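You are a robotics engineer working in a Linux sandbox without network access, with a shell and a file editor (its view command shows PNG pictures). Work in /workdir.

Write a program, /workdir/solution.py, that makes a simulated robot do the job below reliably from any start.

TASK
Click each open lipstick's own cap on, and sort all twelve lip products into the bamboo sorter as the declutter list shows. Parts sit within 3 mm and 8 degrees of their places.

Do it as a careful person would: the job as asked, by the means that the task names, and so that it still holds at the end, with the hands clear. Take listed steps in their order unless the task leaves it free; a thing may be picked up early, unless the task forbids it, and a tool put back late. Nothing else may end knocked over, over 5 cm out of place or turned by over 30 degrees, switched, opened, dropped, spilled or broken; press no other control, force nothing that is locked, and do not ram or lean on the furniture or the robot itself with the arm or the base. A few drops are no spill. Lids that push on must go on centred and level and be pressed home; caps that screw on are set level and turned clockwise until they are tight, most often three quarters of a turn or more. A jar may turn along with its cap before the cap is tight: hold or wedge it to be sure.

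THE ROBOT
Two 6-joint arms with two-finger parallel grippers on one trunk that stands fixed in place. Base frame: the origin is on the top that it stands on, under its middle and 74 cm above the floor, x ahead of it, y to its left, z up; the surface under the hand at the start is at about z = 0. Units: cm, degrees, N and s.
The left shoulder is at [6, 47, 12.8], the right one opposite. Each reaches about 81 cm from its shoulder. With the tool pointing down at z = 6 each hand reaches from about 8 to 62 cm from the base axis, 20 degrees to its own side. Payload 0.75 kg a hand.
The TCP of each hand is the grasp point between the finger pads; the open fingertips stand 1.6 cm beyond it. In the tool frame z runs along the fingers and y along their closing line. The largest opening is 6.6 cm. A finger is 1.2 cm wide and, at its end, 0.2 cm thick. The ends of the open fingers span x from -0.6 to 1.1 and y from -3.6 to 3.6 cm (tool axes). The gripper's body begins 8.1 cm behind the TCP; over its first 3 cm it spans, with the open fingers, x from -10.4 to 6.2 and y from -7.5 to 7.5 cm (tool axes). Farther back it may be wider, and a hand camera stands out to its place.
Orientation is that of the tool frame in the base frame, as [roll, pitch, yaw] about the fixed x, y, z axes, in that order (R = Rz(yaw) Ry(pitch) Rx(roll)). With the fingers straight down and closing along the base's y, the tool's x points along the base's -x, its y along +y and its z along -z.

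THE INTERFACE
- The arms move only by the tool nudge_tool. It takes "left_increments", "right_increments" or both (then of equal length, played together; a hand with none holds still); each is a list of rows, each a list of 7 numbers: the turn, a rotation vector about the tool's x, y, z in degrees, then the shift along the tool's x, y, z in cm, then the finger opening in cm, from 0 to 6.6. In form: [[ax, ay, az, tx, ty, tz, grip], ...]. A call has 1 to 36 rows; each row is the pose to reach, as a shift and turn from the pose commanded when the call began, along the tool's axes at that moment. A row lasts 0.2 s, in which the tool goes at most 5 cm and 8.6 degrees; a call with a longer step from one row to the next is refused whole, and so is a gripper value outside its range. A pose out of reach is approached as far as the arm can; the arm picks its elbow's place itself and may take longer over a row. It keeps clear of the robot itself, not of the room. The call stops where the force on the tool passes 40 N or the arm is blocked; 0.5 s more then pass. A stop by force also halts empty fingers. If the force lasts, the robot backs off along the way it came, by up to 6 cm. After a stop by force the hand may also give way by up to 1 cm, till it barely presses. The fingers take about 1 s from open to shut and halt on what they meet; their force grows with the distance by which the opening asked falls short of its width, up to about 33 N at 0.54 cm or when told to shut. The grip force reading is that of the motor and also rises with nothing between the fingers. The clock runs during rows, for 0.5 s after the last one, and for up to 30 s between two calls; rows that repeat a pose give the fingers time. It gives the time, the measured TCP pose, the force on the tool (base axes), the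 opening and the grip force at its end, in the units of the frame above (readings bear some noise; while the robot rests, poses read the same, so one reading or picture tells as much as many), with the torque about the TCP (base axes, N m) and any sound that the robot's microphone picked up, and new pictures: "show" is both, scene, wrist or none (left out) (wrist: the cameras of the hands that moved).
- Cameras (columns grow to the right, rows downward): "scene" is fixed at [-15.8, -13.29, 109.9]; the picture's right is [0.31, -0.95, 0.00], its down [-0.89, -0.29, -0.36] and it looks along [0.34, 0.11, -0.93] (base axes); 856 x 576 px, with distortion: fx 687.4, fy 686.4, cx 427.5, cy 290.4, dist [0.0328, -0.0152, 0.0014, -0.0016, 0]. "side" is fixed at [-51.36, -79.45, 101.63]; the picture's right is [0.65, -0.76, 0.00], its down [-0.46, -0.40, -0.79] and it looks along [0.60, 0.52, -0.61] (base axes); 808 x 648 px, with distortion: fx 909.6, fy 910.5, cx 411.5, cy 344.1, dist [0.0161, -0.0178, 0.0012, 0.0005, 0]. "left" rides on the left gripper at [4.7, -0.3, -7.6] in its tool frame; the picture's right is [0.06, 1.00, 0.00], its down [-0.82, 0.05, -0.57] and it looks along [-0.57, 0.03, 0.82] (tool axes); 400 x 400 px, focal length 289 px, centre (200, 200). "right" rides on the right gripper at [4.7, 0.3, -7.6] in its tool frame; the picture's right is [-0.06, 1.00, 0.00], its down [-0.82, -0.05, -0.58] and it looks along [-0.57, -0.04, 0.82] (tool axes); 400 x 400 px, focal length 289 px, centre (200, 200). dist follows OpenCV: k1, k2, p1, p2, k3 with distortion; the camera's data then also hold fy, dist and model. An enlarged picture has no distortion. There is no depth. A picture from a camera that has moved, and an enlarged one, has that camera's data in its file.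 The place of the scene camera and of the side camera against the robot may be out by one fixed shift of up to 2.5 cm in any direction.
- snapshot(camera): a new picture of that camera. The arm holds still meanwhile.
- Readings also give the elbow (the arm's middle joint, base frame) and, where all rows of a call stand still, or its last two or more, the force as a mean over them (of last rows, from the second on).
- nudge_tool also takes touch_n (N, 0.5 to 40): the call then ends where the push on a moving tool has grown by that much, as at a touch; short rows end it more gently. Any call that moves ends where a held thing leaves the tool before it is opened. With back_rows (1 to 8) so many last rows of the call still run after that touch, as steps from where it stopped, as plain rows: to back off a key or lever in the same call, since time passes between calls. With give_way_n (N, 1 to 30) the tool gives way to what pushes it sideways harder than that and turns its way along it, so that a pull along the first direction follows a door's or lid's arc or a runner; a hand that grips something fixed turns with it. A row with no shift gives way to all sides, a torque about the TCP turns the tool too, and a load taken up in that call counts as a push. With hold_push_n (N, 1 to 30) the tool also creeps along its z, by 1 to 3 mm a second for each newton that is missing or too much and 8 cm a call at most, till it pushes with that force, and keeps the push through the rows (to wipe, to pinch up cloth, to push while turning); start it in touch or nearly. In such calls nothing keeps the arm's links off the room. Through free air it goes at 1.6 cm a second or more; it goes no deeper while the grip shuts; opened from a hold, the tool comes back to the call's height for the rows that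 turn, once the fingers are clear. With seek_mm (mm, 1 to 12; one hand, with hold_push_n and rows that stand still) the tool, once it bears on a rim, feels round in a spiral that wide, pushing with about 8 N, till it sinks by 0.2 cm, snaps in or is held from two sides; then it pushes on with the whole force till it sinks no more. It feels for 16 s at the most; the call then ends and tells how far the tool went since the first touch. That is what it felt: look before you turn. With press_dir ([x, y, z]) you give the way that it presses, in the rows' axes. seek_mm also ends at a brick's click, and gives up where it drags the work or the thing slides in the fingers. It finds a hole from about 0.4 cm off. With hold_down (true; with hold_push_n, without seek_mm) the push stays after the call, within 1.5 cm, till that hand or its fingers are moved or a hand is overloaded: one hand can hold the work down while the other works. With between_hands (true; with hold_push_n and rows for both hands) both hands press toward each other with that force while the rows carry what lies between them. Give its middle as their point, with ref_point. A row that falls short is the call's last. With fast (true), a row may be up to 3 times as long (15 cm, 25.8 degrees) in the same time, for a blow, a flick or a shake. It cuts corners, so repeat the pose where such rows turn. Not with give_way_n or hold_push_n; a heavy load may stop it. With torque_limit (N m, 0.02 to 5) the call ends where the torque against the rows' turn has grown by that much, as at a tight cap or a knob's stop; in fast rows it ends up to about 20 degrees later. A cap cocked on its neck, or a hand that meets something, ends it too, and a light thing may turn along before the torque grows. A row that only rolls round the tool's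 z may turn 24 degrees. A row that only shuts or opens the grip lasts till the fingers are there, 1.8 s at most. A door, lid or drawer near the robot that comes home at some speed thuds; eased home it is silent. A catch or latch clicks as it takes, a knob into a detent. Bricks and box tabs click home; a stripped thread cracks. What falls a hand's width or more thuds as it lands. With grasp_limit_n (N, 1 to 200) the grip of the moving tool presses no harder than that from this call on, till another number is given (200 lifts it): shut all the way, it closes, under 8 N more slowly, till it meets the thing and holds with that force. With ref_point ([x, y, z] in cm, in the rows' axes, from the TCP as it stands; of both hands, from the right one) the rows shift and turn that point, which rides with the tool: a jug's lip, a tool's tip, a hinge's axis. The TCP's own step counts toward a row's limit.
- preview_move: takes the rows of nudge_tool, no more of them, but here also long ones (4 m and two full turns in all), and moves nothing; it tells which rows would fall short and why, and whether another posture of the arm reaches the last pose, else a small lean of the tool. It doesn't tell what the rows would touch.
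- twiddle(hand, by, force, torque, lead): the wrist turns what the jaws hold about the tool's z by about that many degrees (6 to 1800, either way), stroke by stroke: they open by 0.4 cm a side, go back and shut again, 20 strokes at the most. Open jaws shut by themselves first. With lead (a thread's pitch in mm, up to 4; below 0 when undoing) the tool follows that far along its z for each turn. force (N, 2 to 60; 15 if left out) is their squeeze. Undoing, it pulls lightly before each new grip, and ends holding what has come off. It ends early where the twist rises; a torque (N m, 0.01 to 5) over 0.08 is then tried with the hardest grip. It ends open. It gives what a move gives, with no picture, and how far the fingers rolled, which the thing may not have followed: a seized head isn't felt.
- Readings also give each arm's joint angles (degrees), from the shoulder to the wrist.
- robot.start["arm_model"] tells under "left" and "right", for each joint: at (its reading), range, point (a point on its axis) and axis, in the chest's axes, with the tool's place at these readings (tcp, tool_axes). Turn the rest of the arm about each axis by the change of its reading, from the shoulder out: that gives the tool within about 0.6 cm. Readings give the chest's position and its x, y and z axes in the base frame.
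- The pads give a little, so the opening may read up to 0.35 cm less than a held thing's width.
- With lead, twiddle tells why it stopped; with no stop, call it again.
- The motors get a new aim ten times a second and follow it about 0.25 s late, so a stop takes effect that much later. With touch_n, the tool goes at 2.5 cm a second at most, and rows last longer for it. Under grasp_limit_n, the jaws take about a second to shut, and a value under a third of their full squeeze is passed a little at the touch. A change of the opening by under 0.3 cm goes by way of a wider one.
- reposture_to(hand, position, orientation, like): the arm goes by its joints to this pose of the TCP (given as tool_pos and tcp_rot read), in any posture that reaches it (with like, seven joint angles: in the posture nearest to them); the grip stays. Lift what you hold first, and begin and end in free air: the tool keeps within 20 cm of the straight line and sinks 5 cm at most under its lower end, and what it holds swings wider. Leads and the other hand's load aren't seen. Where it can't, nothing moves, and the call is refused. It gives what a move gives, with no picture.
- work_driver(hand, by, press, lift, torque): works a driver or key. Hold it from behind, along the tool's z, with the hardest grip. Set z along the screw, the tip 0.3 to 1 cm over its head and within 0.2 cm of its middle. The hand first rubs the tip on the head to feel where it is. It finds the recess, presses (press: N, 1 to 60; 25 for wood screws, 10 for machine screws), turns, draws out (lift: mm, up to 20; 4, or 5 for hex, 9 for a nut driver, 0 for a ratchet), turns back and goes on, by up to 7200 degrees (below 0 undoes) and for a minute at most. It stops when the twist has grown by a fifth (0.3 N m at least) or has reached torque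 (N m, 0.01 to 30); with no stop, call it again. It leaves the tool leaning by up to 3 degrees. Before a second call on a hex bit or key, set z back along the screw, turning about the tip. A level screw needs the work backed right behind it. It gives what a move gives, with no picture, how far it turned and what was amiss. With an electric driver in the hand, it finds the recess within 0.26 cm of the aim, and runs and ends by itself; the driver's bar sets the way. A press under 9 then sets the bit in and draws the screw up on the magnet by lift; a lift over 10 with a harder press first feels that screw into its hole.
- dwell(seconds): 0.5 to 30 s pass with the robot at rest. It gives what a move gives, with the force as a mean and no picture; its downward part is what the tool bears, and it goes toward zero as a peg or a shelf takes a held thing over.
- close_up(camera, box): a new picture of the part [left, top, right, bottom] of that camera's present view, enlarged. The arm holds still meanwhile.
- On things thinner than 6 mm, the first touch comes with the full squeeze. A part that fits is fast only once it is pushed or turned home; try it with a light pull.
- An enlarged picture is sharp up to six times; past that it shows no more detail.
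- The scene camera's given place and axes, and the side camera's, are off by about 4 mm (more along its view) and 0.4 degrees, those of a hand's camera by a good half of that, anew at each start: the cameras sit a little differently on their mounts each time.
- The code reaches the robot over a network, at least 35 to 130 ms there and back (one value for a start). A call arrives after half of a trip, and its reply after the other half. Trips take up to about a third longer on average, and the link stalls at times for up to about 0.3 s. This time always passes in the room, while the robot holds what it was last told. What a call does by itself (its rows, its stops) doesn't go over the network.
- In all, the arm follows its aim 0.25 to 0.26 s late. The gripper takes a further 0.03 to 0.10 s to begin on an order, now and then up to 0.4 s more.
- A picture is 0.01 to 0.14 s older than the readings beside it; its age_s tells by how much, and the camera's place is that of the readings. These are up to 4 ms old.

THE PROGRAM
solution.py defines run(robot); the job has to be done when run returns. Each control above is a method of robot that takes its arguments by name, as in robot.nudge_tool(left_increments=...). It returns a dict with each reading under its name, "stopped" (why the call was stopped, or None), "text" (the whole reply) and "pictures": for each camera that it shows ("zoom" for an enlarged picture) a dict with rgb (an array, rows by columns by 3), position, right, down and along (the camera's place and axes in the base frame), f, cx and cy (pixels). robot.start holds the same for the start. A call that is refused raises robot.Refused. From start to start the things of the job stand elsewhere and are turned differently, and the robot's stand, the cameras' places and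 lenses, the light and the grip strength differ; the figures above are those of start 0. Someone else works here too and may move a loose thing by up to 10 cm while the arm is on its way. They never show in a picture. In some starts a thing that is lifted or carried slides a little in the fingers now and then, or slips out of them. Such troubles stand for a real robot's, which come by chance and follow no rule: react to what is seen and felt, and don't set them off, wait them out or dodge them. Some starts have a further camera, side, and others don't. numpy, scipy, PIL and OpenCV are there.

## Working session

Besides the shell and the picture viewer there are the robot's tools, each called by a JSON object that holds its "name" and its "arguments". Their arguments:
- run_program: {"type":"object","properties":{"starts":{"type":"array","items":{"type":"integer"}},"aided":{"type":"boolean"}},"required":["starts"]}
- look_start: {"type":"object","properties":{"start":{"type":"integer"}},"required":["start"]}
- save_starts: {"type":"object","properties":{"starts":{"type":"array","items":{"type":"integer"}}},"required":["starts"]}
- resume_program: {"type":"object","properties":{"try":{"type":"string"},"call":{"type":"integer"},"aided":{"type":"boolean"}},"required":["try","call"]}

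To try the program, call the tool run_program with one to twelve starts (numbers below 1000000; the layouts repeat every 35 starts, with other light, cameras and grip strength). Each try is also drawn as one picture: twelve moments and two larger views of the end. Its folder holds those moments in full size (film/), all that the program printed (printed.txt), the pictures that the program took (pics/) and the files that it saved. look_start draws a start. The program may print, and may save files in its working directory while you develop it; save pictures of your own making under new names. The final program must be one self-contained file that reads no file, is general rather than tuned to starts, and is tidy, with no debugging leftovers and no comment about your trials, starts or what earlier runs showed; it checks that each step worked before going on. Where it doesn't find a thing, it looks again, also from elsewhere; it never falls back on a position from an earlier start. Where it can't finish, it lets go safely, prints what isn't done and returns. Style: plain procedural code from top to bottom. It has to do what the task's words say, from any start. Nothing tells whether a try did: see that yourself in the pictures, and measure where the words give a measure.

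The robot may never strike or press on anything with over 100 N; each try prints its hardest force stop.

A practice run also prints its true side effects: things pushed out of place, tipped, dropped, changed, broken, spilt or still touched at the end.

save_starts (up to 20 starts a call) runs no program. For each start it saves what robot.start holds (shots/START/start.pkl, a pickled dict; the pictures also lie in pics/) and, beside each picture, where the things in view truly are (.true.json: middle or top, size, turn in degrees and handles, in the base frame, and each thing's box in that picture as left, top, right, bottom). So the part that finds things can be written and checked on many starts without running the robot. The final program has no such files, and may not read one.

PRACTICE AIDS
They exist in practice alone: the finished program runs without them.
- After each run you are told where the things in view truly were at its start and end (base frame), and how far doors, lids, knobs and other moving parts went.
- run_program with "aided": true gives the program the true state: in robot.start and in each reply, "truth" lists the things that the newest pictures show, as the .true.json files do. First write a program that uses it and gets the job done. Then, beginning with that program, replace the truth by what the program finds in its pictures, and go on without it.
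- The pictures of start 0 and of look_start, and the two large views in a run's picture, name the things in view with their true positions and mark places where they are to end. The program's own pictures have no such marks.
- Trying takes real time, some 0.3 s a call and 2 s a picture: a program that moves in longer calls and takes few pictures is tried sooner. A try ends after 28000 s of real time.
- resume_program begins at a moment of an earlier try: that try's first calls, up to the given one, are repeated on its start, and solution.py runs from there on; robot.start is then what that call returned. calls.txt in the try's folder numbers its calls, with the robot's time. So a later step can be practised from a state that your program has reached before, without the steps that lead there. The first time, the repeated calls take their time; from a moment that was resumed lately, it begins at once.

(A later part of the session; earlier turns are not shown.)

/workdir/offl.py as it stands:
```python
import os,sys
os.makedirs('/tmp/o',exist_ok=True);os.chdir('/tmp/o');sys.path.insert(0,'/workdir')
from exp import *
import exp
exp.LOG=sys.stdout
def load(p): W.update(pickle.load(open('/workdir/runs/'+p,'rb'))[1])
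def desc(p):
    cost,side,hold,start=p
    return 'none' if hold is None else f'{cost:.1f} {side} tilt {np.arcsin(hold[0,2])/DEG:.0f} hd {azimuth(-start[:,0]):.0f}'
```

```bash
cd /workdir; cat src/30_vision.py src/40_fixtures.py src/45_shapes.py
```

```text
# ---------------------------------------------------------------------------
# Pictures and the fitting of outlines to them
# ---------------------------------------------------------------------------

def given_pose(picture):
    axes = np.c_[picture['right'], picture['down'], picture['along']]
    return pose(Rotation.from_matrix(axes).as_matrix(), picture['position'])


def make_view(rgb, camera_pose, f, cx, cy):
    """A pinhole picture. 'log' is its logarithm, in which shade is only an offset."""
    return {'rgb': rgb, 'log': np.log(rgb.astype(np.float32) + 6), 'pose': camera_pose, 'f': f,
            'centre': np.array([cx - 0.5, cy - 0.5]), 'hidden': np.zeros(rgb.shape[:2], bool),
            'scale': f * max(-camera_pose[2, 2], 0.3) / camera_pose[2, 3]}  # about so many pixels per cm on the table


def project(view, points):
    local = (points - view['pose'][:3, 3]) @ view['pose'][:3, :3]
    return view['f'] * local[..., :2] / np.maximum(local[..., 2:], 0.1) + view['centre']


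def sight_line(view, pixel):
    xy = (np.asarray(pixel) - view['centre']) / view['f']
    return np.concatenate([xy, np.ones_like(xy[..., :1])], -1) @ view['pose'][:3, :3].T


def at_height(view, pixel, z):
    line = sight_line(view, pixel)
    return view['pose'][:3, 3] + line * (z - view['pose'][2, 3]) / line[..., 2:]


def pixels_per_cm(view, point):
    return view['f'] / max((point - view['pose'][:3, 3]) @ view['pose'][:3, 2], 1.0)


def sample(image, pixels):
    """Bilinear lookup, zero outside of the image; the last axis holds the channels."""
    count = pixels.size // 2
    padded = np.zeros((count // 1024 + 1, 1024, 2), np.float32)
    padded.reshape(-1, 2)[:count] = pixels.reshape(-1, 2)
    values = cv2.remap(image, padded, None, cv2.INTER_LINEAR)
    values = values.reshape(padded.size // 2, -1)
    return values[:count].reshape(*pixels.shape[:-1], values.shape[1])


def in_sight(view, pixels):
    height, width = view['hidden'].shape
    column = np.clip(pixels[..., 0], 0, width - 1).astype(int)
    row = np.clip(pixels[..., 1], 0, height - 1).astype(int)
    return ((pixels > 2) & (pixels < [width - 3, height - 3])).all(-1) & ~view['hidden'][row, column]


def paint(image, pixels, value):
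    cv2.fillConvexPoly(image, cv2.convexHull(np.clip(pixels, -9000, 9000).astype(np.int32)), value)


def gradients(view):
    if 'gradients' not in view:
        smooth = cv2.GaussianBlur(view['log'], (0, 0), 0.9)
        view['gradients'] = [cv2.Sobel(smooth, cv2.CV_32F, dx, 1 - dx, scale=1 / 8) for dx in (1, 0)]
    return view['gradients']


def edge_field(view, blur):
    """Edge directions as doubled angles, with a strength that saturates, spread over blur pixels."""
    gx, gy = gradients(view)
    field = np.dstack([(gx * gx - gy * gy).sum(2), (2 * gx * gy).sum(2)])
    field /= norm(field, axis=2, keepdims=True) + 0.035 ** 2
    field[view['hidden']] = 0
    return cv2.GaussianBlur(field, (0, 0), blur) * max(1.0, 0.7 * blur)


def drawn(view, outline):
    """Pixels and unit normals of an outline, given as rows of a point and its tangent."""
    pixels = project(view, outline[..., :3])
    along = unit(project(view, outline[..., :3] + 0.01 * outline[..., 3:6]) - pixels)
    return pixels, np.stack([along[..., 1], -along[..., 0]], -1)


def edge_support(field, pixels, normals):
    seen = sample(field, pixels)
    nx, ny = normals[..., 0], normals[..., 1]
    return seen[..., 0] * (nx * nx - ny * ny) + seen[..., 1] * 2 * nx * ny


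def slide_onto_edges(view, outline, span):
    """The shift across the line of sight, of up to span, that brings the outline onto the most edges."""
    scale = pixels_per_cm(view, outline[:, :3].mean(0))
    blur = max(1.5, span * scale / 16)
    steps = np.arange(-16, 17) * span / 16
    shifts = np.stack(np.meshgrid(steps, steps), -1).reshape(-1, 2)
    pixels, normals = drawn(view, outline[::1 + len(outline) // 250])
    support = edge_support(edge_field(view, blur), pixels + scale * shifts[:, None], normals).mean(1)
    return view['pose'][:3, :2] @ shifts[(support * (1 - 0.15 * (norm(shifts, axis=1) / span) ** 2)).argmax()]


def fit_edges(view, draw, spread, reaches):
    """Moves the outline draw(x) onto the nearest edges, from x = 0 with a prior of that spread.

    Returns x, the share of the visible outline that lies on an edge, the number of visible
    points and the information matrix of x.
    """
    gx, gy = gradients(view)
    x, prior = np.zeros(len(spread)), np.diag(1 / np.asarray(spread, float) ** 2)
    for reach in reaches:
        pixels, normals = draw(x)
        seen = in_sight(view, pixels)
        if seen.sum() < 8:
            return x, 0.0, 0, prior
        pixels, normals = pixels[seen], normals[seen]
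        slope = np.stack([((draw(x + 1e-3 * step)[0][seen] - pixels) * normals).sum(1) * 1e3
                          for step in np.eye(len(x))], 1)
        steps = np.linspace(-reach, reach, 33)
        probes = pixels[:, None] + steps[:, None] * normals[:, None]
        dx, dy, nx, ny = sample(gx, probes), sample(gy, probes), normals[:, None, :1], normals[:, None, 1:]
        across = norm(dx * nx + dy * ny, axis=2) - 0.7 * norm(dx * ny - dy * nx, axis=2)
        across *= in_sight(view, probes)
        peaks = np.zeros_like(across)
        peaks[:, 1:-1] = across[:, 1:-1] * (across[:, 1:-1] >= np.maximum(across[:, :-2], across[:, 2:]))
        best = (np.sqrt(np.maximum(peaks, 0)) * np.exp(-(steps / reach) ** 2)).argmax(1)
        offset, strength = steps[best], np.clip(peaks[np.arange(len(best)), best] / 0.04, 0, 1)
        change = np.zeros(len(x))
        for scale in (1.0, 0.5, 0.3, 0.25, 0.25):
            weight = strength / (1 + ((offset - slope @ change) / (scale * reach)) ** 2)
            information = slope.T @ (weight[:, None] * slope) + prior
            change = np.linalg.solve(information, slope.T @ (weight * offset) - prior @ x)
        x = x + change
    on_edge = (np.abs(offset - slope @ change) < 0.5 * reaches[-1]) & (strength > 0.3)
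    return x, on_edge.mean(), len(offset), information


def circle(centre, radius, count):
    angle = np.linspace(0, 2 * np.pi, count, endpoint=False)
    c, s, zero = np.cos(angle), np.sin(angle), np.zeros(count)
    return np.c_[centre + radius * np.c_[c, s, zero], -s, c, zero]


def segment(a, b, step):
    a, b = np.asarray(a, float), np.asarray(b, float)
    count = max(2, int(norm(b - a) / step))
    return np.c_[a + np.outer((np.arange(count) + 0.5) / count, b - a), np.tile(unit(b - a), (count, 1))]


def rectangle(centre, half_x, half_y, step):
    corners = np.asarray(centre) + np.array([[1, -1, 0], [1, 1, 0], [-1, 1, 0], [-1, -1, 0]]) * [half_x, half_y, 0]
    return np.vstack([segment(corners[i - 1], corners[i], step) for i in range(4)])


def placed(T, outline):
    return np.c_[carry(T, outline[:, :3]), outline[:, 3:6] @ T[:3, :3].T]


# ---------------------------------------------------------------------------
# The sorter, the rack, the tray and the list
# ---------------------------------------------------------------------------

SORTER_TOP, RACK_TOP, RACK_FLOOR, TRAY_RIM, TRAY_FLOOR = 3.0, 2.2, 0.7, 1.4, 0.4
FOOTPRINT = {'sorter': (8.2, 19.5), 'rack': (7.5, 9.0), 'tray': (8.9, 9.9)}  # half sizes
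TABLE = np.array([[-2, -1.3], [39, 59]])  # its middle and half size, from the sorter
SECTION_NAMES = ('KEEP', 'MAYBE', 'GIVE AWAY')
PRODUCT_NAMES = {'slim': 'slim lipstick', 'wide': 'wide lipstick', 'pot': 'balm pot', 'gloss': 'gloss'}
SECTIONS = (12.8, 0.0, -12.8)  # along the sorter's y
HOLLOW_FLOOR = {'slim': 0.8, 'wide': 0.8, 'pot': 2.1, 'gloss': 2.35}
HOLLOWS = {'slim': (5.6, 3.0), 'wide': (5.6, -3.0), 'pot': (0.7, 0.0), 'gloss': (-3.8, 0.0)}
MOUTH = {'slim': 0.82, 'wide': 1.12, 'pot': 1.97}
RACK_HOLES = [((u, v), 'slim' if size == 's' else 'wide')
              for u, row in ((5.2, 'swsw'), (0, 'wssw'), (-5.2, 'swws'))
              for v, size in zip((6.9, 2.3, -2.3, -6.9), row)]
SHEET = pose(ry(-60 * DEG), [0, 0, 0])  # x up the sheet, y to its left, from the middle of its foot
COLUMNS = (13.7, 0.0, -13.7)
ICONS = {'slim': (20.8, 4.05, (0.7, 0.25)), 'wide': (15.3, 4.05, (0.6, 0.5)),  # a coloured patch: up, left, half size
         'pot': (9.45, 4.05, (0.3, 1.0)), 'gloss': (3.65, 4.9, (0.25, 0.7))}


def sorter_outline(step):
    parts = [rectangle([0, 0, SORTER_TOP], 8.2, 19.5, 2 * step)]
    for middle in SECTIONS:
        for kind, radius in MOUTH.items():
            u, v = HOLLOWS[kind]
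            parts.append(circle([u, middle + v, SORTER_TOP], radius, int(10 * radius / step)))
        parts.append(rectangle([HOLLOWS['gloss'][0], middle, SORTER_TOP], 1.0, 4.8, step))
        parts.append(rectangle([-6.68, middle, SORTER_TOP], 1.09, 5.92, step))
    for v in (6.5, 6.3, -6.3, -6.5):
        parts.append(segment([8, v, SORTER_TOP], [-8, v, SORTER_TOP], step))
    return np.vstack(parts)


def rack_outline(step):
    holes = [circle([u, v, RACK_TOP], MOUTH[kind], int(10 * MOUTH[kind] / step)) for (u, v), kind in RACK_HOLES]
    return np.vstack(holes + [rectangle([0, 0, RACK_TOP], 7.5, 9.0, step)])


def tray_outline(step):
    return rectangle([0, 0, TRAY_RIM], 8.9, 9.9, step / 2)


def list_outline(step):
    parts = [rectangle([14.85, 0, 0], 14.85, 21, step)]
    for middle in COLUMNS:
        parts += [rectangle([13.3, middle, 0], 12.6, 6.5, step),
                  segment([22.7, middle - 6.5, 0], [22.7, middle + 6.5, 0], step),
                  rectangle([19.7, middle + 4.05, 0], 2.35, 0.55, step / 2),
                  rectangle([14.3, middle + 4.05, 0], 2.1, 0.87, step / 2),
                  rectangle([9.4, middle + 4.05, 0], 0.72, 1.55, step / 2),
                  rectangle([3.65, middle + 4.05, 0], 0.6, 2.2, step / 2)]
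    return placed(SHEET, np.vstack(parts))


def base_plate_outline(eye):
    """The outer edges of the arms' octagonal base plates, as seen from the eye."""
    parts = []
    for side, angle in itertools.product(SIDES, range(-135, 136, 45)):
        out, along = rz(angle * DEG)[:, 0], rz(angle * DEG)[:, 1]
        middle = SHOULDER[side] * [1, 1, 0] + 10.2 * out
        middle[2] = 0 if (eye - middle) @ out > 0 else 0.85
        parts.append(segment(middle - 3.8 * along, middle + 3.8 * along, 0.4))
    return np.vstack(parts)


FIXTURES = {  # outline, and the stretch of x, y and yaw in which to search
    'sorter': (sorter_outline, (18, 48), (-14, 18), (-30, 30)),
    'rack': (rack_outline, (20, 50), (20, 52), (-180, 180)),
    'tray': (tray_outline, (18, 52), (-46, -14), (-90, 90)),
    'list': (list_outline, (34, 62), (-18, 16), (-24, 24)),
}


def search_fixture(view, name):
    """The fixture's pose on the table, and the share of its outline that the picture bears out."""
    outline, xs, ys, yaws = FIXTURES[name]
    grid = np.stack(np.meshgrid(np.arange(*xs, 0.5), np.arange(*ys, 0.5), 0), -1).reshape(-1, 1, 3)
    middle = grid.mean((0, 1))
    scale = pixels_per_cm(view, middle)
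    field, coarse, found = edge_field(view, 0.25 * scale), outline(2.0), []
    camera = view['pose'][:3, :3]
    local_grid = (grid @ camera).astype(np.float32)
    for yaw in np.arange(*yaws, 3.0 if name == 'rack' else 2.0):
        turned = placed(flat(0, 0, yaw), coarse)
        normals = drawn(view, placed(pose(np.eye(3), middle), turned))[1].astype(np.float32)
        local = local_grid + ((turned[:, :3] - view['pose'][:3, 3]) @ camera).astype(np.float32)
        pixels = np.stack([local[..., i] / local[..., 2] * float(view['f']) + float(view['centre'][i])
                           for i in (0, 1)], -1)
        scores = edge_support(field, pixels, normals).mean(1)
        found.append((scores.max(), *grid[scores.argmax(), 0, :2], yaw))
    fits = [fit_fixture(view, name, flat(*start[1:]), 0.6 * scale) for start in sorted(found)[-4:]]
    return max(fits, key=lambda fit: fit[1])


def fit_fixture(view, name, start, reach):
    outline = FIXTURES[name][0](0.5)

    def moved(x):
        return start @ flat(*x)

    x, share, count, _ = fit_edges(view, lambda x: drawn(view, placed(moved(x), outline)), [2, 2, 5],
                                   np.geomspace(max(reach, 2.5), 2.5, 5))
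    return moved(x), share * min(1, count / (0.5 * len(outline)))


def fit_camera(view, outline, spread, reach):
    """The camera's pose from a known outline, with the share on edges, count and information."""
    def draw(x):
        return drawn(dict(view, pose=view['pose'] @ twist(x)), outline)

    x, share, count, information = fit_edges(view, draw, spread, np.geomspace(reach, 2, 6))
    return view['pose'] @ twist(x), share, count, information


# ---------------------------------------------------------------------------
# The shapes of the things
# ---------------------------------------------------------------------------

# Round things from the foot up: height, radius, and whether the stretch above has the thing's colour.
PROFILES = {
    'open slim': [(0, 0.695, 1), (4.22, 0.695, 0), (4.4, 0.695, 0), (4.4, 0.52, 0),
                  (7.38, 0.52, 0), (7.38, 0.47, 1), (8.03, 0.27, 1)],
    'open wide': [(0, 0.985, 1), (3.17, 0.985, 0), (3.35, 0.985, 0), (3.35, 0.765, 0),
                  (6.0, 0.765, 0), (6.0, 0.72, 1), (6.55, 0.45, 1)],
    'slim cap': [(0, 0.695, 1), (4.13, 0.695, 1)],
    'wide cap': [(0, 0.99, 1), (3.72, 0.99, 1)],
    'slim': [(0, 0.695, 1), (4.25, 0.695, 0), (4.55, 0.695, 1), (8.7, 0.695, 1)],
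    'wide': [(0, 0.985, 1), (3.25, 0.985, 0), (3.55, 0.99, 1), (7.3, 0.99, 1)],
    'pot': [(0, 1.815, 0), (1.15, 1.815, 1), (2.22, 1.81, 1)],
}
GLOSS = np.array([4.56, 0.82, 0.82])  # half of its size; it lies along x, cap first
HEIGHT = {'open slim': 8.3, 'open wide': 6.8, 'slim cap': 4.2, 'wide cap': 3.8,
          'slim': 8.8, 'wide': 7.4, 'pot': 2.4, 'gloss': 1.7}
MARK = {'slim cap': 0.35, 'wide cap': 0.35, 'slim': 4.83, 'wide': 3.25}  # the height of a line that tells the ends apart
CAP_SEAT = {'open slim': 4.58, 'open wide': 3.6}


def radius(shape):
    return GLOSS[1] if shape == 'gloss' else PROFILES[shape][0][1]


def middle(shape, T):
    return carry(T, UP * HEIGHT[shape] / 2)


def bounds(shape, T, margin=0.0):
    """The corners of a box round the thing."""
    half = np.array([GLOSS[0] if shape == 'gloss' else radius(shape), radius(shape), HEIGHT[shape] / 2])
    return carry(T, CORNERS * (half + margin) + UP * half[2])


def overshoot(*excesses):
    """The signed distance from a box or cylinder, given how far points exceed each of its limits."""
    outside = np.sqrt(sum(np.maximum(excess, 0) ** 2 for excess in excesses))
    return outside + np.minimum(functools.reduce(np.maximum, excesses), 0)


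def box_distance(points, half):
    return overshoot(*(np.abs(points[..., i]) - half[i] for i in range(3)))


def distance(shape, points):
    """From points in the thing's frame to its surface; below zero inside."""
    if shape == 'gloss':
        return box_distance(points - UP * GLOSS[2], GLOSS)
    heights, radii, _ = zip(*PROFILES[shape])
    x, y, z = np.moveaxis(points, -1, 0)
    return overshoot(np.sqrt(x * x + y * y) - np.interp(z, heights, radii), np.abs(z - heights[-1] / 2) - heights[-1] / 2)


def round_edges(profile, eye, step):
    parts = [circle([0, 0, z], r, int(6.3 * r / step) + 4) for z, r, _ in profile]
    for (z0, r0, _), (z1, r1, _) in zip(profile, profile[1:]):
        cosine = (r0 + (r1 - r0) / max(z1 - z0, 1e-6) * (eye[2] - z0)) / norm(eye[:2])
        if z1 - z0 > 0.3 and abs(cosine) < 0.98:
            for sign in (1, -1):
                out = rz(azimuth(eye) * DEG + sign * np.arccos(cosine))[:, 0]
                parts.append(segment(r0 * out + z0 * UP, r1 * out + z1 * UP, step))
    return np.vstack(parts)


def gloss_edges(step):
    corners = CORNERS * GLOSS + UP * GLOSS[2]
    joint = corners[4:] * [0, 1, 1] + [1.25, 0, 0]
    return np.vstack([segment(a, b, step if a[0] == b[0] else 2 * step) for group in (corners, joint)
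                      for a, b in itertools.combinations(group, 2) if (a != b).sum() == 1])


def outline_of(shape, T, eye, step):
    """The edges of a thing at T that the eye sees, less those that are sunk in a hollow."""
    local_eye = carry(inv(T), eye)
    edges = gloss_edges(step) if shape == 'gloss' else round_edges(PROFILES[shape], local_eye, step)
    rays = edges[:, None, :3] + unit(local_eye - edges[:, None, :3]) * np.geomspace(0.08, 10, 24)[:, None]
    edges = edges[distance(shape, rays).min(1) > -0.012]
    if shape == 'gloss':  # the liquid shows through its clear body
        edges = np.vstack([edges, rectangle([-1.62, 0, 1.48], 2.65, 0.67, 1.5 * step)])
    edges = placed(T, edges)
    return edges[edges[:, 2] > ground(T[:3, 3]) - 0.3] if sunk(T) else edges


def patches_of(shape, T, eye):
    """Points that the eye should see in the thing's colour, and points on or round it that it should not."""
    centre, local_eye = UP * HEIGHT[shape] / 2, carry(inv(T), eye)
    size = norm(bounds(shape, np.eye(4))[0] - centre) + 0.6
    across = np.linalg.svd((centre - local_eye)[None])[2][1:]
    steps = np.arange(-size, size, 0.33)
    plane = centre + np.stack(np.meshgrid(steps, steps), -1).reshape(-1, 2) @ across
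    plane = plane[distance(shape, plane[:, None] + unit(plane - local_eye)[:, None] * steps[::3, None]).min(1) < 0.8]
    rays = plane[:, None] + unit(plane - local_eye)[:, None] * np.arange(-size, size, 0.2)[:, None]
    gaps = distance(shape, rays)
    least, each = gaps.min(1), np.arange(len(rays))
    points = rays[each, np.where(least < 0, (gaps < 0).argmax(1), gaps.argmin(1))]
    profile = PROFILES.get(shape, [(0, 0, 1)])
    stretch = np.maximum(np.searchsorted([ring[0] for ring in profile], points[:, 2]) - 1, 0)
    coloured = np.array([ring[2] for ring in profile], bool)[stretch]
    points = carry(T, points)
    shown = points[:, 2] > (ground(T[:3, 3]) if sunk(T) else -9)
    inside = shown & (least < -0.1)
    return points[inside & coloured], points[inside & ~coloured | shown & (least > 0.15) & (least < 0.5)]


def ground(points):
    """The height of the table, or of the fixture that stands there."""
    height = np.zeros(np.shape(points)[:-1])
    for name, top in (('tray', TRAY_FLOOR), ('rack', RACK_TOP), ('sorter', SORTER_TOP)):
        over = (np.abs(carry(inv(W[name]), points)[..., :2]) < FOOTPRINT[name]).all(-1)
        height = np.where(over, top, height)
    return height


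def sunk(T):
    return upright(T) and T[2, 3] < ground(T[:3, 3]) - 0.45


def upright(T):
    return T[2, 2] > 0.8
```

```bash
cd /workdir; cat src/50_calibration.py src/55_finding.py
```

```text
# ---------------------------------------------------------------------------
# Cameras and their calibration
# ---------------------------------------------------------------------------

CALIBRATION_SPREAD = np.array([1.5, 1.5, 1.5, 2.5, 2.5, 1.5,  # joint offsets
                               0.01, 0.7, 0.7, 0.5, 0.7, 0.01,  # bending
                               0.25, 0.25, 0.25, 0.2, 0.2, 0.2,  # the camera on its mount
                               0.2, 0.2, 0.03, 0.5, 0.5])  # the foot's shift and tilt


def camera_on_tool(side, calibration=None):
    return W['mount'][side] @ twist((W['calibration'][side] if calibration is None else calibration)[12:18])


def hand_view(side, around=None):
    """A picture from the hand's camera, enlarged to the given points if there are any."""
    if around is None:
        picture = call('snapshot', camera=side)['pictures'][side]
    else:
        pixels = project({'pose': tool(side) @ camera_on_tool(side), **W['lens'][side]}, np.asarray(around)).clip(0, 400)
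        size = np.clip(np.ptp(pixels, axis=0).max(), 67, 400)
        corner = np.clip((pixels.min(0) + pixels.max(0) - size) / 2, 0, 400 - size)
        picture = call('close_up', camera=side, box=[int(v) for v in (*corner, *(corner + size))])['pictures']['zoom']
    W['read'][side] = given_pose(picture) @ inv(W['mount'][side])
    view = make_view(picture['rgb'], tool(side) @ camera_on_tool(side), picture['f'], picture['cx'], picture['cy'])
    view.update(camera=side, read=W['read'][side], tool=tool(side))
    if around is not None:
        view['scale'] = pixels_per_cm(view, np.mean(around, 0))
    for sign, (near, far) in itertools.product((1, -1), ((1.65, -1), (-1, -4.5))):
        finger = np.vstack([finger_section(z, W['width'][side]) for z in (near, far)]) * [1, sign, 1]
        hide(view, carry(view['tool'], finger))
    return view


def hide(view, points):
    """Marks the part of the picture that a body with these corners covers."""
    paint(view['hidden'].view(np.uint8), project(view, points), 1)


def scene_view(around=None, detail=34):
    """A picture from the scene camera. Round given points it is pieced together at detail pixels per cm."""
    lens = {'pose': W['scene_pose'], **W['lens']['scene']}
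    size = lens['size']
    if around is None:
        picture = call('close_up', camera='scene', box=[0, 0, *size.tolist()])['pictures']['zoom']
        return dict(make_view(picture['rgb'], lens['pose'], picture['f'], picture['cx'], picture['cy']), camera='scene')
    pixels = np.clip(project(lens, np.asarray(around, float)), 0, size)
    low, high = pixels.min(0), pixels.max(0)
    zoom = np.clip(detail / pixels_per_cm(lens, np.mean(around, 0)), 1, 6)
    counts = np.maximum(1, np.ceil((high - low) * zoom / size - 0.15)).astype(int)
    cell = (high - low) / counts
    f, centre = lens['f'] * zoom, (lens['centre'] - low) * zoom
    rgb = np.zeros((*np.ceil((high - low) * zoom).astype(int)[::-1], 3), np.uint8)
    covered = np.zeros(rgb.shape[:2], bool)
    for index in itertools.product(*map(range, counts)):
        box = np.clip([low + cell * index - 5, low + cell * (np.array(index) + 1) + 5], 0, size)
        picture = call('close_up', camera='scene', box=box.round().astype(int).ravel().tolist())['pictures']['zoom']
        k = f / picture['f']
        affine = np.c_[k * np.eye(2), centre - 0.5 - k * (np.array([picture['cx'], picture['cy']]) - 0.5)]
        inside = cv2.warpAffine(np.full(picture['rgb'].shape[:2], 255, np.uint8), affine, rgb.shape[1::-1]) == 255
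        rgb[inside] = cv2.warpAffine(picture['rgb'], affine, rgb.shape[1::-1], flags=cv2.INTER_CUBIC,
                                     borderMode=cv2.BORDER_REPLICATE)[inside]
        covered |= inside
    return dict(make_view(rgb, lens['pose'], f, *centre), camera='scene', hidden=~covered)


def place_scene_camera(view, sorter):
    """Fits the scene camera to the base plates and the sorter together; returns the poses of camera and sorter."""
    plates, outline = base_plate_outline(view['pose'][:3, 3]), sorter_outline(0.5)
    scale = pixels_per_cm(view, sorter[:3, 3])
    steps = np.arange(-3.5, 3.6, 0.25)
    shifts = np.stack(np.meshgrid(steps, steps, 0), -1).reshape(-1, 1, 3)
    support = edge_support(edge_field(view, 0.2 * scale), project(view, plates[:, :3] - shifts), drawn(view, plates)[1])
    shift = shifts[support.mean(1).argmax(), 0]
    camera, sorter = shifted(view['pose'], shift), shifted(sorter, shift)

    def draw(x):
        return drawn(dict(view, pose=camera @ twist(x[:6])), np.vstack([plates, placed(sorter @ flat(*x[6:]), outline)]))

    x = fit_edges(view, draw, [0.4] * 3 + [2] * 6, np.geomspace(max(0.9 * scale, 3), 2, 8))[0]
    return camera @ twist(x[:6]), sorter @ flat(*x[6:])


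def find_hand_camera(view, outline, span):
    """Searches turns of the camera of up to span degrees for the outline, then fits its pose."""
    field, sparse = edge_field(view, 2.5), outline[::3]
    angles = np.arange(-span, span + 0.1, 0.7)
    turns = Rotation.from_rotvec([[a, b, 0] for a in angles for b in angles], degrees=True).as_matrix()
    found = []
    for roll, nearer in itertools.product(np.linspace(-span, span, 7) * 0.6, np.linspace(-span, span, 3) / 8):
        camera = view['pose'] @ twist([0, 0, roll, 0, 0, nearer])
        pixels, normals = drawn(dict(view, pose=camera), sparse)
        near = (np.abs(pixels - 200) < 260).all(1)
        local = carry(inv(camera), sparse[near, :3]) @ turns
        pixels = view['f'] * local[..., :2] / local[..., 2:] + view['centre']
        scores = edge_support(field, pixels, normals[near]).sum(1)
        found.append((scores.max(), camera @ pose(turns[scores.argmax()], 0)))
    starts = sorted(found, key=lambda item: item[0])[-2:]
    gradients(view)
    fits = [fit_camera(dict(view, pose=start), outline, [5, 5, 5, 3, 3, 3], 7) for _, start in starts]
    return max(fits, key=lambda fit: fit[1] * fit[2])


def finger_outline(opening):
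    """The fingers' edges that stand out against the table, in the tool's frame."""
    tip, corner = np.array([-0.14, opening / 2, 1.6]), np.array([0.83, opening / 2, 1.6])
    edges = np.vstack([segment(tip, corner, 0.04), segment(tip, tip + [-1.31, 0.36, -3.6], 0.1),
                       segment(corner + [0, 0.2, 0], corner + [0.53, 1.33, -2.6], 0.1)])
    return np.vstack([edges, edges * [1, -1, 1, 1, -1, 1]])


def add_sighting(side, read, camera, information):
    """Notes where a hand's camera was found: in the room at these readings or, without any, on the tool."""
    noise = inv(information) + np.diag([0.15, 0.15, 0.1, 0.04, 0.04, 0.04]) ** 2
    W['sightings'][side].append((read, camera, np.linalg.cholesky(inv(noise)).T))

    def residuals(calibration):
        out = [calibration / CALIBRATION_SPREAD]
        for read, camera, weight in W['sightings'][side]:
            carrier = np.eye(4) if read is None else true_pose(side, read, calibration)
            out.append(weight @ untwist(inv(camera) @ carrier @ camera_on_tool(side, calibration)))
        return np.concatenate(out)

    W['calibration'][side] = least_squares(residuals, W['calibration'][side], loss='soft_l1', f_scale=2.5, max_nfev=6).x


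def sight_fingers(view):
    side, outline = view['camera'], finger_outline(W['width'][view['camera']])
    view = dict(view, pose=camera_on_tool(side), hidden=np.zeros_like(view['hidden']))
    view['pose'] = shifted(view['pose'], -slide_onto_edges(view, outline, 0.6))
    camera, share, _, information = fit_camera(view, outline, [0.4, 0.4, 0.4, 0.3, 0.3, 0.3], 8)
    if share > 0.5:
        add_sighting(side, None, camera, information / 4)


def sight_fixture(view, name, span):
    """Adds what a hand's picture shows of a fixture to the calibration. Tells whether it was found."""
    camera, share, count, information = find_hand_camera(view, placed(W[name], FIXTURES[name][0](0.4)), span)
    found = share > 0.55 and count > 120
    if found:
        add_sighting(view['camera'], view['read'], camera, information / (1 if name == 'sorter' else 4))
    return found


# ---------------------------------------------------------------------------
# Finding the things
# ---------------------------------------------------------------------------

CLEAR, FAINT = 0.6, 0.3  # likeness


def read_list(view):
    """Makes the things from the list: each entry's icon gives the colour, its column the section."""
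    W['paper'] = np.median(sample(view['rgb'], project(view, carry(W['list'] @ SHEET, [
        [up, column + 5.8, 0] for up in range(5, 22) for column in COLUMNS]))), 0)
    W['things'] = []
    spread = np.stack(np.meshgrid(*[np.linspace(-1, 1, 5)] * 2, 0), -1).reshape(-1, 3)
    for (section, column), (kind, (up, left, half)) in itertools.product(enumerate(COLUMNS), ICONS.items()):
        points = carry(W['list'] @ SHEET, spread * [*half, 0] + [up, column + left, 0])
        colour = np.median(sample(view['rgb'], project(view, points)), 0)
        name = f'the {SECTION_NAMES[section]} {PRODUCT_NAMES[kind]}'
        thing = {'name': name, 'shape': kind, 'kind': kind, 'section': section, 'colour': colour, 'pose': None,
                 'refuted': [], 'tried': [], 'setbacks': 0, 'fumbles': 0, 'cleared': False}
        W['things'].append(thing)
        if kind in ('slim', 'wide'):
            cap = dict(thing, name=name + "'s cap", shape=kind + ' cap', refuted=[], tried=[])
            thing.update(shape='open ' + kind, cap=cap)
            W['things'].append(cap)


def table_colour(view):
    """The bare table's colour in the picture, or None if too little of it shows."""
    height, width = view['hidden'].shape
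    pixels = np.stack(np.meshgrid(np.linspace(3, width - 4, 50), np.linspace(3, height - 4, 50)), -1).reshape(-1, 2)
    low, high = at_height(view, pixels, 0), at_height(view, pixels, SORTER_TOP)
    bare = on_table(low) & (ground(low) + ground(high) == 0) & ~behind_list(view['pose'][:3, 3], low)
    colours = sample(view['rgb'], pixels[bare & in_sight(view, pixels) & (sight_line(view, pixels)[:, 2] < 0)])
    colours = colours[colours.max(1) > 60]
    return np.median(colours, 0) if len(colours) > 300 else None


def on_table(points):
    return (np.abs(carry(inv(W['table']), points)[..., :2] - TABLE[0]) < TABLE[1]).all(-1)


def note_colour_cast(view):
    colour = table_colour(view)
    if colour is not None:
        W['table_colours'].setdefault(view['camera'], []).append(colour)


def tone(rgb):
    """Hue, as a complex number that is zero for the list's paper, and brightness."""
    rgb = np.asarray(rgb, np.float32) * (150 / W['paper']).astype(np.float32) + 10
    total = rgb.sum(-1)
    return rgb @ np.exp(2j * np.pi * np.arange(3) / 3).astype(np.complex64) / total, total


def colour_gap(hues, light, colour):
    """How far pixels are from a colour, which glare may make both brighter and paler."""
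    hue, own_light = tone(colour)
    relative = hues * np.conj(hue) / abs(hue)
    palest = abs(hue) * np.clip(0.85 * own_light / light, 0.3, 1)
    darker = np.maximum(0.55 - light / own_light, 0)
    return np.sqrt(relative.imag ** 2 + 0.3 * (relative.real - np.clip(relative.real, palest, abs(hue))) ** 2 + 0.5 * darker ** 2)


def prepare_search(view):
    """Adds the layers in which things are searched for: tones, the gap to plain backgrounds, and edges."""
    colours = W['table_colours']
    reference, usual = colours['scene'][0], np.median(colours.get(view['camera'], colours['scene']), 0)
    present = table_colour(view)
    gain = reference / usual * (1 if present is None else np.clip(usual.sum() / present.sum(), 0.6, 1.6))
    shrink = max(1.5 / view['scale'], 0.04)
    small = cv2.resize(view['rgb'], None, fx=shrink, fy=shrink, interpolation=cv2.INTER_AREA)
    backdrop = cv2.resize(cv2.medianBlur(small, 11), view['rgb'].shape[1::-1])
    hues, light = tone(cv2.GaussianBlur(view['rgb'], (0, 0), 1.0) * gain.astype(np.float32))
    backdrops = (0, tone(reference)[0]) + (() if view['camera'] in SIDES else (tone(backdrop * gain)[0],))
    plain = np.min([abs(hues - hue) for hue in backdrops], 0)
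    view['tones'] = np.dstack([hues.real, hues.imag, light, plain]).astype(np.float32)
    view['field'] = edge_field(view, max(1, 0.09 * view['scale']))


def colour_match(view, thing, points):
    """From 0 to 1: how much better the thing's colour explains these points than the alternatives do."""
    real, imaginary, light, plain = np.moveaxis(sample(view['tones'], project(view, points)), -1, 0)
    gaps = {other['section']: colour_gap(real + 1j * imaginary, light + 1, other['colour'])
            for other in W['things'] if other['kind'] == thing['kind'] and 'cap' not in other['shape']}
    gap = gaps.pop(thing['section'])
    lead = np.min([plain, *gaps.values()], 0) - gap
    return np.exp(-(gap / 0.15) ** 2) * (0.5 + 0.5 * np.tanh(lead / 0.025))


def behind_list(eye, points):
    sheet = inv(W['list'] @ SHEET)
    eye, points = carry(sheet, eye), carry(sheet, points)
    crossing = eye + (points - eye) * eye[2] / (eye[2] - points[..., 2:] + 1e-9)
    return (points[..., 2] * eye[2] < 0) & (np.abs(crossing[..., :2] - [14.85, 0]) < [15.5, 21.2]).all(-1)


def likeness(view, thing, T, shifts=np.zeros((1, 3))):
    """From 0 to 1: how much the picture looks like the thing, by colour and edges, for each shift of its pose."""
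    def mean_in_sight(values, points):
        seen = in_sight(view, project(view, points))
        return (values * seen).sum(1) / np.maximum(seen.sum(1), 0.35 * seen.shape[1] + 1)

    eye = view['pose'][:3, 3]
    edges = outline_of(thing['shape'], T, eye, 0.3)
    coloured, other = (mean_in_sight(colour_match(view, thing, points + shifts[:, None]), points + shifts[:, None])
                       for points in patches_of(thing['shape'], T, eye))
    points = edges[:, :3] + shifts[:, None]
    support = edge_support(view['field'], project(view, points), drawn(view, edges)[1])
    outlined = mean_in_sight(0.6 * np.tanh(support / 0.2) + 0.4 * np.minimum(support / 0.8, 1), points)
    return np.sqrt(coloured) * (1 - 0.6 * other) * outlined


def snugness(view, thing, T):
    """How much more of the thing's colour there is just inside of its silhouette than just outside."""
    eye = view['pose'][:3, 3]
    edges = outline_of(thing['shape'], T, eye, 0.15)
    edges = edges[in_sight(view, project(view, edges[:, :3]))]
    rays = unit(edges[:, :3] - eye)
    sides = edges[:, :3] + np.array([0.07, -0.07])[:, None, None] * unit(np.cross(edges[:, 3:], rays))
    along = sides[:, :, None] + rays[:, None] * np.sinh(np.linspace(-4, 4, 31))[:, None] / 4
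    hit = (distance(thing['shape'], carry(inv(T), along)).min(2) < 0).astype(float)
    inward = hit[0] - hit[1]
    return inward @ np.subtract(*colour_match(view, thing, sides)) / (np.abs(inward).sum() + 5)


def line_strength(view, shape, T, height):
    """How sharp a line runs round the thing at about that height."""
    angles = (azimuth(carry(inv(T), view['pose'][:3, 3])) + np.linspace(-50, 50, 21)) * DEG
    ring = radius(shape) * np.c_[np.cos(angles), np.sin(angles), 0 * angles]
    heights = height + np.arange(-0.15, 0.151, 0.01)
    shades = sample(view['log'], project(view, carry(T, ring + heights[:, None, None] * UP)))
    return norm(np.median(shades[6:] + shades[:-6] - 2 * shades[3:-3], 1), axis=1).max()


def righted(view, shape, T):
    """T, or for a lying thing T turned end over end, if the line that marks its ends shows clearly at the other one."""
    if shape not in MARK or upright(T):
        return T
    length = PROFILES[shape][-1][0]
    right, wrong = (line_strength(view, shape, T, height) for height in (MARK[shape], length - MARK[shape]))
    trace('mark', right, wrong)
    return T @ pose(rx(np.pi), length * UP) if wrong > 2 * right + 0.03 else T


def stances(shape, lying):
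    """The ways in which a thing can rest on the origin, with its coloured part over it."""
    if shape == 'gloss':
        return [] if lying else [flat(0, 0, yaw) for yaw in range(0, 360, 6)]
    if not lying or shape == 'pot':
        return [] if lying else [np.eye(4)]
    level = pose(ry(90 * DEG), [-1.8 if 'open' in shape else -HEIGHT[shape] / 2, 0, radius(shape)])
    return [flat(0, 0, yaw) @ level for yaw in range(0, 360 if 'open' in shape else 180, 9)]


def seats(shape):
    """The poses in which a thing can sit in the sorter's or the rack's hollows."""
    kind = shape.replace('open ', '').replace(' cap', '')
    return ([hollow(kind, section) for section in range(3)]
            + [W['rack'] @ flat(u, v, 0, RACK_FLOOR) for (u, v), size in RACK_HOLES if size == kind])


def hollow(kind, section):
    u, v = HOLLOWS[kind]
    return W['sorter'] @ flat(u, v + SECTIONS[section], 90, HOLLOW_FLOOR[kind])


def plausibility(thing, T):
    """How likely a thing is to be there: seldom lying, on top of the sorter or the rack, or where it was not before."""
    doubt = 0.7 ** sum(norm(T[:3, 3] - place) < 1 for place in thing['refuted'])
    if sunk(T):
        return doubt * (0.6 if 'cap' in thing['shape'] else 1.0)
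    return doubt * (1.0 if upright(T) else 0.9) * (0.6 if ground(T[:3, 3]) > TRAY_FLOOR else 1.0)


def sightings_of(view, thing, lying):
    """The likeliest poses of a thing in the picture, each as (likeness, pose)."""
    shape, eye, turns = thing['shape'], view['pose'][:3, 3], stances(thing['shape'], lying)
    probes = view['spots'] + UP * (2 * radius(shape) if lying else HEIGHT[shape] - 0.2)
    busy = sample(view['busy'], project(view, probes))[:, 0] * ~behind_list(eye, probes)
    spots, probes, busy = (array[busy > 0.03] for array in (view['spots'], probes, busy))
    strength = colour_match(view, thing, probes)
    spots, probes, busy, strength = (array[strength > 0.25] for array in (spots, probes, busy, strength))
    if len(turns) == 1 and len(spots) and 'open' not in shape:
        rim = placed(pose(np.eye(3), 0.12 * UP), circle([0, 0, 0], radius(shape), 12))
        support = edge_support(view['field'], *drawn(view, rim + np.c_[probes, 0 * probes][:, None]))
        busy = np.tanh(support / 0.2).mean(1) / 5
    spots = spots[np.argsort(-strength * np.minimum(busy / 0.2, 1))[:2500 if len(turns) == 1 else 800]]
    cells = np.c_[spots[:, :2] // (0.15 * eye[2]), spots[:, 2]]
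    found, firsts = [], np.sort(np.unique(cells, axis=0, return_index=True)[1])
    for cell in cells[firsts[:max(5, 60 // len(turns))]]:
        near = spots[(cells == cell).all(1)]
        for stance in turns:
            scores = likeness(view, thing, shifted(stance, near[0]), near - near[0])
            found += [(scores[i], shifted(stance, near[i])) for i in np.argsort(-scores)[:20]]
    distinct = []
    for _, T in sorted(found, key=lambda item: -item[0])[:600]:
        if len(distinct) < 5 and all(norm(T[:3, 3] - other[:3, 3]) > 1.5 for other in distinct):
            distinct.append(T)
    poses = [fit_thing(view, shape, T, 0.25)[0] for T in distinct]
    if not lying:
        poses = [T for T in poses if all(norm(T[:2, 3] - seat[:2, 3]) > 1.2 for seat in seats(shape))] + seats(shape)
    return [(likeness(view, thing, T)[0] * plausibility(thing, T), T) for T in poses]


def spine(shape, T):
    """Points along a thing's length."""
    if shape == 'gloss':
        return carry(T, np.outer(np.linspace(-3.8, 3.8, 9), [1, 0, 0]) + UP * GLOSS[2])
    return carry(T, np.outer(np.linspace(0.5, HEIGHT[shape] - 0.5, 9), UP))


def claimed(view, thing, T):
    """Whether the thing, at T, would be in the place of another one or in its part of the picture."""
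    points = spine(thing['shape'], T)
    for other in W['things']:
        if other is not thing and other['pose'] is not None:
            local, eye = carry(inv(other['pose']), points), carry(inv(other['pose']), view['pose'][:3, 3])
            gaps = distance(other['shape'], local[:, None] + unit(eye - local)[:, None] * np.arange(-9, 9.1, 0.5)[:, None])
            if gaps[:, 18].min() < 0.5 * radius(thing['shape']) or (gaps.min(1) < 0).mean() > 0.6:
                return True
    return False


def find_things(view, things):
    """Gives poses to those of the things that the picture shows, the clearest first."""
    prepare_search(view)
    view['busy'] = cv2.GaussianBlur(norm(view['field'], axis=2), (0, 0), 0.6 * view['scale'])
    spots = np.stack(np.meshgrid(np.arange(-8, 76, 0.25), np.arange(-66, 66, 0.25), 0), -1).reshape(-1, 3)
    spots[:, 2] = ground(spots)
    view['spots'] = spots[on_table(spots) & in_sight(view, project(view, spots + 2 * UP))]
    for stage, least in (((False,), CLEAR), ((False, True), FAINT)):
        for thing in W['things']:
            if thing['pose'] is not None:
                paint(view['busy'], project(view, bounds(thing['shape'], thing['pose'], -0.1)), 0)
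        assign(view, [(score, T, thing) for thing in things if thing['pose'] is None for lying in stage
                      if stances(thing['shape'], lying) for score, T in sightings_of(view, thing, lying)], least)


def assign(view, options, least):
    """Takes the likeliest options that do not clash. Faint ones and caps must hold up in an enlarged picture."""
    for score, T, thing in sorted(options, key=lambda option: -option[0]):
        if score <= least or thing['pose'] is not None or claimed(view, thing, T):
            continue
        if score < CLEAR or 'cap' in thing['shape'] or not upright(T):
            closer = look_at(view['camera'], bounds(thing['shape'], T, 1.8))
            resemblance, share, T = refit(closer, thing, T, 1.0)
            trace('borne', thing, closer, T, resemblance, share)
            if resemblance < FAINT or share < 0.48 or rather_lipstick(closer, thing, T):
                continue
            T = righted(closer, thing['shape'], T)
        thing.update(pose=T, score=score)


def refit(view, thing, T, span):
    """The thing's best pose within span of T, after its likeness there and the share of its outline on edges."""
    prepare_search(view)
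    shape, centre, starts = thing['shape'], middle(thing['shape'], T), []
    steps = np.linspace(-span, span, 21 if span > 0.9 else 9)
    shifts = np.stack(np.meshgrid(steps, steps, 0), -1).reshape(-1, 3)
    for yaw in (0, -5, 5, 180, 175, 185) if shape == 'gloss' else (0,) if upright(T) else (0, -8, 8, -16, 16):
        turned = pose(rz(yaw * DEG), centre) @ pose(np.eye(3), -centre) @ T
        scores = likeness(view, thing, turned, shifts) * (1 - 0.1 * (norm(shifts, axis=1) / span) ** 2)
        starts.append((scores.max(), shifted(turned, shifts[scores.argmax()])))
    fits = [fit_thing(view, shape, start, 0.15) for start in [T] + [start for _, start in sorted(starts, key=lambda item: -item[0])[:3]]]
    return max(((likeness(view, thing, T)[0], share, T) for T, share, _ in fits), key=lambda fit: fit[0] + fit[1])


def rather_lipstick(view, thing, T):
    """Whether what passes for a cap is the foot of an open lipstick."""
    trace('rather', thing['name'], 'cap' in thing['shape'] and upright(T) and fit_thing(view, 'open ' + thing['kind'], T, 0.1)[1])
    return 'cap' in thing['shape'] and upright(T) and fit_thing(view, 'open ' + thing['kind'], T, 0.1)[1] > 0.62


def fit_shape(view, shape, T, frame, spread, reach):
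    """Fits a pose to the picture's edges, by turns and shifts in a frame.

    Also gives the share of the outline that lies on them, and the number of its points in sight.
    """
    scale = pixels_per_cm(view, middle(shape, T))
    outline = placed(inv(frame), outline_of(shape, T, view['pose'][:3, 3], max(0.06, 3 / scale)))
    x, share, count, _ = fit_edges(view, lambda x: drawn(view, placed(frame @ twist(x), outline)), spread,
                                   np.geomspace(max(reach * scale, 3), max(2, 0.035 * scale), 5))
    return frame @ twist(x) @ inv(frame) @ T, share * min(1, count / (0.3 * len(outline))), count


def fit_thing(view, shape, T, reach):
    """Fits the pose of a thing that rests on something."""
    yaw = 0.01 if shape != 'gloss' and upright(T) else 4
    return fit_shape(view, shape, T, pose(np.eye(3), middle(shape, T)), [0.01, 0.01, yaw, reach, reach, 0.001], reach)
```

```bash
cd /workdir; cat exp.py; cat t_plan.py; cat lg.sh sb.sh; ls runs | tail -20
```

```text
from lib import *
import lib, pickle, time, os
np.set_printoptions(linewidth=220,suppress=True,precision=2)
os.makedirs('d',exist_ok=True);LOG=open('log.txt','w');T0=time.time();N=[0,0];LAST={}
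NAMES={('slim',0):'wine',('slim',1):'sand',('slim',2):'tangerine',('wide',0):'toffee',('wide',1):'magenta',('wide',2):'grape',('pot',0):'lemon',('pot',1):'blueberry',('pot',2):'lime',('gloss',0):'aqua',('gloss',1):'ruby',('gloss',2):'amber'}
def short(t): return NAMES[t['kind'],t['section']]+'C'*('cap' in t['shape'])
def by(n): return next(t for t in W['things'] if short(t)==n)
def log(*a): print(f'[{N[1]}|{time.time()-T0:.0f}]',*[f'{x:.2f}' if isinstance(x,(float,np.floating)) else x for x in a],file=LOG,flush=True)
def keep(v,name): pickle.dump({k:x for k,x in v.items() if k not in('log','gradients','tones','field','busy','spots')},open(name+'.pkl','wb'))
def picture(name,view,pts):
    im=view['rgb'].copy();im[view['hidden']]=im[view['hidden']]//2+[60,0,60]
    for u in project(view,pts):
        if np.abs(u).max()<9000: cv2.circle(im,(int((u[0]+.5)*16),int((u[1]+.5)*16)),11,(0,255,255),-1,cv2.LINE_AA,4)
    cv2.putText(im,f'{N[1]} {name}',(3,14),0,.5,(255,255,0));cv2.imwrite(f'd/{N[1]:04d}.jpg',im[:,:,::-1]);keep(view,f'd/{N[1]:04d}')
def trace(what,*a):
    if what in('locate','held','borne'):
        t,view,T,score,share=a;view['T']=T;view['thing']={k:x for k,x in t.items() if k!='cap'};picture(f'{what} {short(t)} {score:.2f} {share:.2f}',view,outline_of(t['shape'],T,view['pose'][:3,3],.15)[:,:3])
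        log(what,short(t),score,share,*((T[:3,3],'' if upright(T) else 'lying') if what=='borne' else (T[:3,3],'moved',T[:3,3]-t['pose'][:3,3]) if what=='locate' else ('change',untwist(pose(np.eye(3),-GRIP)@inv(view['tool'])@T@inv(t['in_hand'])@pose(np.eye(3),GRIP)))))
    elif what=='hollow': picture('hollow',a[0],a[1][:,:3]);log(what,*a[2:])
    elif what=='plan':
        t,cost,side,hold,start,place=a;log('== plan',short(t),cost,side,*(() if hold is None else ('tilt',np.arctan2(hold[0,2],-hold[2,2])/DEG,'heading',azimuth(-start[:,0]),start[:3,3])),'->',place[:3,3])
    elif what in('found','checked'):
        if what=='checked': cv2.imwrite(f'd/survey{N[1]:04d}.jpg',a[0]['rgb'][:,:,::-1]);keep(a[0],f'd/survey{N[1]:04d}');a=()
        log(what,*a,*[f"{short(t)}:{t.get('score',0)*100:.0f}"+('held' if holder(t) else 'NONE' if t['pose'] is None else '' if upright(t['pose']) else 'L') for t in W['things'] if t.get('score',0)<.6 or t['pose'] is None or not upright(t['pose'])])
    elif what=='rather':
        if a[1]>.45: log(what,*a)
    elif what=='step': save(f's{N[1]}')
    else: log(what,*a)
lib.trace=trace
_call=lib.call
def call(name,**k):
    N[1]+=1;r=_call(name,**k);LAST.clear();LAST.update(r)
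    if r.get('stopped') or r.get('heard'): log('!!',name,r.get('stopped'),r.get('heard'))
    return r
lib.call=call
def save(name='W'): pickle.dump((N[1],{k:v for k,v in W.items() if k!='robot'}),open(name+'.pkl','wb'))
def resume(robot,path):
    N[1],w=pickle.load(open('/workdir/runs/'+path,'rb'));W.update(w);W['robot']=robot;remember(robot.start)
    for s in SIDES: W['calibration'][s]=np.r_[W['calibration'][s],0,0][:23]
    W.setdefault('scene_pose',W.get('room_pose',{}).get('scene'));W.setdefault('table',W['sorter']);W.setdefault('clicks',0)
    for t in W['things']:
        for k,v in dict(tried=[],setbacks=0,fumbles=0,cleared=False,misses=0).items(): t.setdefault(k,v)
def setup(robot):
    begin(robot);v=find_fixtures();read_list(v);find_things(v,W['things'])
    log(*[f"{short(t)}:{t.get('score',0):.2f}" for t in W['things']])
    for s in SIDES: calibrate_arm(s)
    save()
JL=open('joints.txt','w');_play=lib.play
def play(side,aims,**k):
    try: return _play(side,aims,**k)
    finally: print(N[1],side,sys._getframe(1).f_code.co_name,LAST.get('time_s'),*np.round(np.r_[inverse(side,W['aim'][side])/DEG,joints(side)/DEG,LAST.get(side+'_contact_force',[0,0,0]),W['width'][side]],2),file=JL,flush=True)
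import sys
lib.play=play
class Enough(Exception): pass
def limit(seconds=1e9,setbacks=99):
    old=lib.trace;n=[0]
    def t(what,*a):
        old(what,*a);n[0]+=what=='setback'
        if what=='step' and (time.time()-T0>seconds or n[0]>=setbacks): raise Enough
    lib.trace=t
import os,sys
from offl import *
L={**pickle.load(open('/workdir/lay0.pkl','rb')),**pickle.load(open('/workdir/lay1.pkl','rb'))}
def layout(s):
    W.clear();load('027_start1/'+[f for f in os.listdir('/workdir/runs/027_start1') if f.endswith('.pkl')][0]);W.update(pickle.loads(pickle.dumps(L[s])))
    W.update(table=W['sorter'],held=dict.fromkeys(SIDES),calibration={x:np.zeros(23) for x in SIDES},width={x:3 for x in SIDES})
    for t in W['things']: t.update(tried=[],setbacks=0,fumbles=0,cleared=False)
    if s==33: by('grape')['pose']=flat(22.3,23.4,-87)@pose(ry(90*DEG),[-3.4,0,.985])
    for t in W['things']:
        if t['pose'] is None: t['pose']=flat(*free_spots(t,np.array([30,42.]),1)[0])
OUT=[]
def ftake(side,thing,hold,start):
    thing.update(in_hand=inv(hold),pose=None);W['held'][side]=thing
def fset(side,goal):
    t=W['held'][side];W['held'][side]=None;t['pose']=goal
def fclick(side,l):
    c=W['held'][side];W['held'][side]=None;l['shape']=l['kind'];W['things']=[t for t in W['things'] if t is not c]
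def ftrace(w,*a):
    if w=='plan':
        t,cost,side,hold,start,place=a;tilt=round(np.arctan2(hold[0,2],-hold[2,2])/DEG)
        OUT.append(f"{short(t)[:3]+'C'*('cap' in t['shape'])}:{side[0]}{tilt}"+(f'({cost:.0f})' if cost>3 else ''))
lib.park=lambda s:0;lib.take=ftake;lib.set_down=fset;lib.click_on=fclick;lib.trace=ftrace
def why(side,T,t):
    p=carry(T,hand_points(approach_opening(t['shape'])))
    return f"st {strain(side,T):.1f}/{strain(side,shifted(T,3*UP)):.1f} q {(joints_for(side,T)/DEG).round()} th {room_to_things(p,(t,)):.1f} gr {room_to_ground(p):.1f} fu {room_to_furniture(side,T,hand_points(approach_opening(t['shape']))):.1f} cr {crowding(side,T,approach_opening(t['shape']),(t,)):.1f}"
def simulate():
    for i in range(40):
        step=choose_step()
        if step[0] is None: break
        do_step(*step)
if __name__=='__main__':
  for s in map(int,sys.argv[1:]):
    layout(s);OUT.clear();t0=time.time();simulate()
    print(s,f'{time.time()-t0:.0f}s',len(OUT),' '.join(o for o in OUT if o[-2:] not in('l0','r0') and o[-3:] not in ('l12','r12','l22','r22')),'LEFT',[short(t) for t in W['things'] if not is_sorted(t)],flush=True)
#!/bin/bash
# lg.sh RUN START FROM TO : log lines
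awk -F'[][|]' -v a=$3 -v b=$4 '$2>=a && $2<=b' runs/$(printf %03d $1)_start$2/log.txt | grep -v "fixture\|checked\|found" | cut -c1-150
#!/bin/bash
# sb.sh RUN START [before] [after]: log context of setbacks
grep -v "fixture\|rather\|calibration" runs/$(printf %03d $1)_start$2/log.txt | cut -c1-135 | grep -B${3:-6} -A${4:-3} setback
019_start0
020_start0
021_start0
022_start0
023_start0
024_start0
025_start0
026_start0
027_start1
027_start3
027_start5
027_start6
028_start11
028_start33
028_start34
028_start7
029_start45
029_start47
029_start51
029_start56
```

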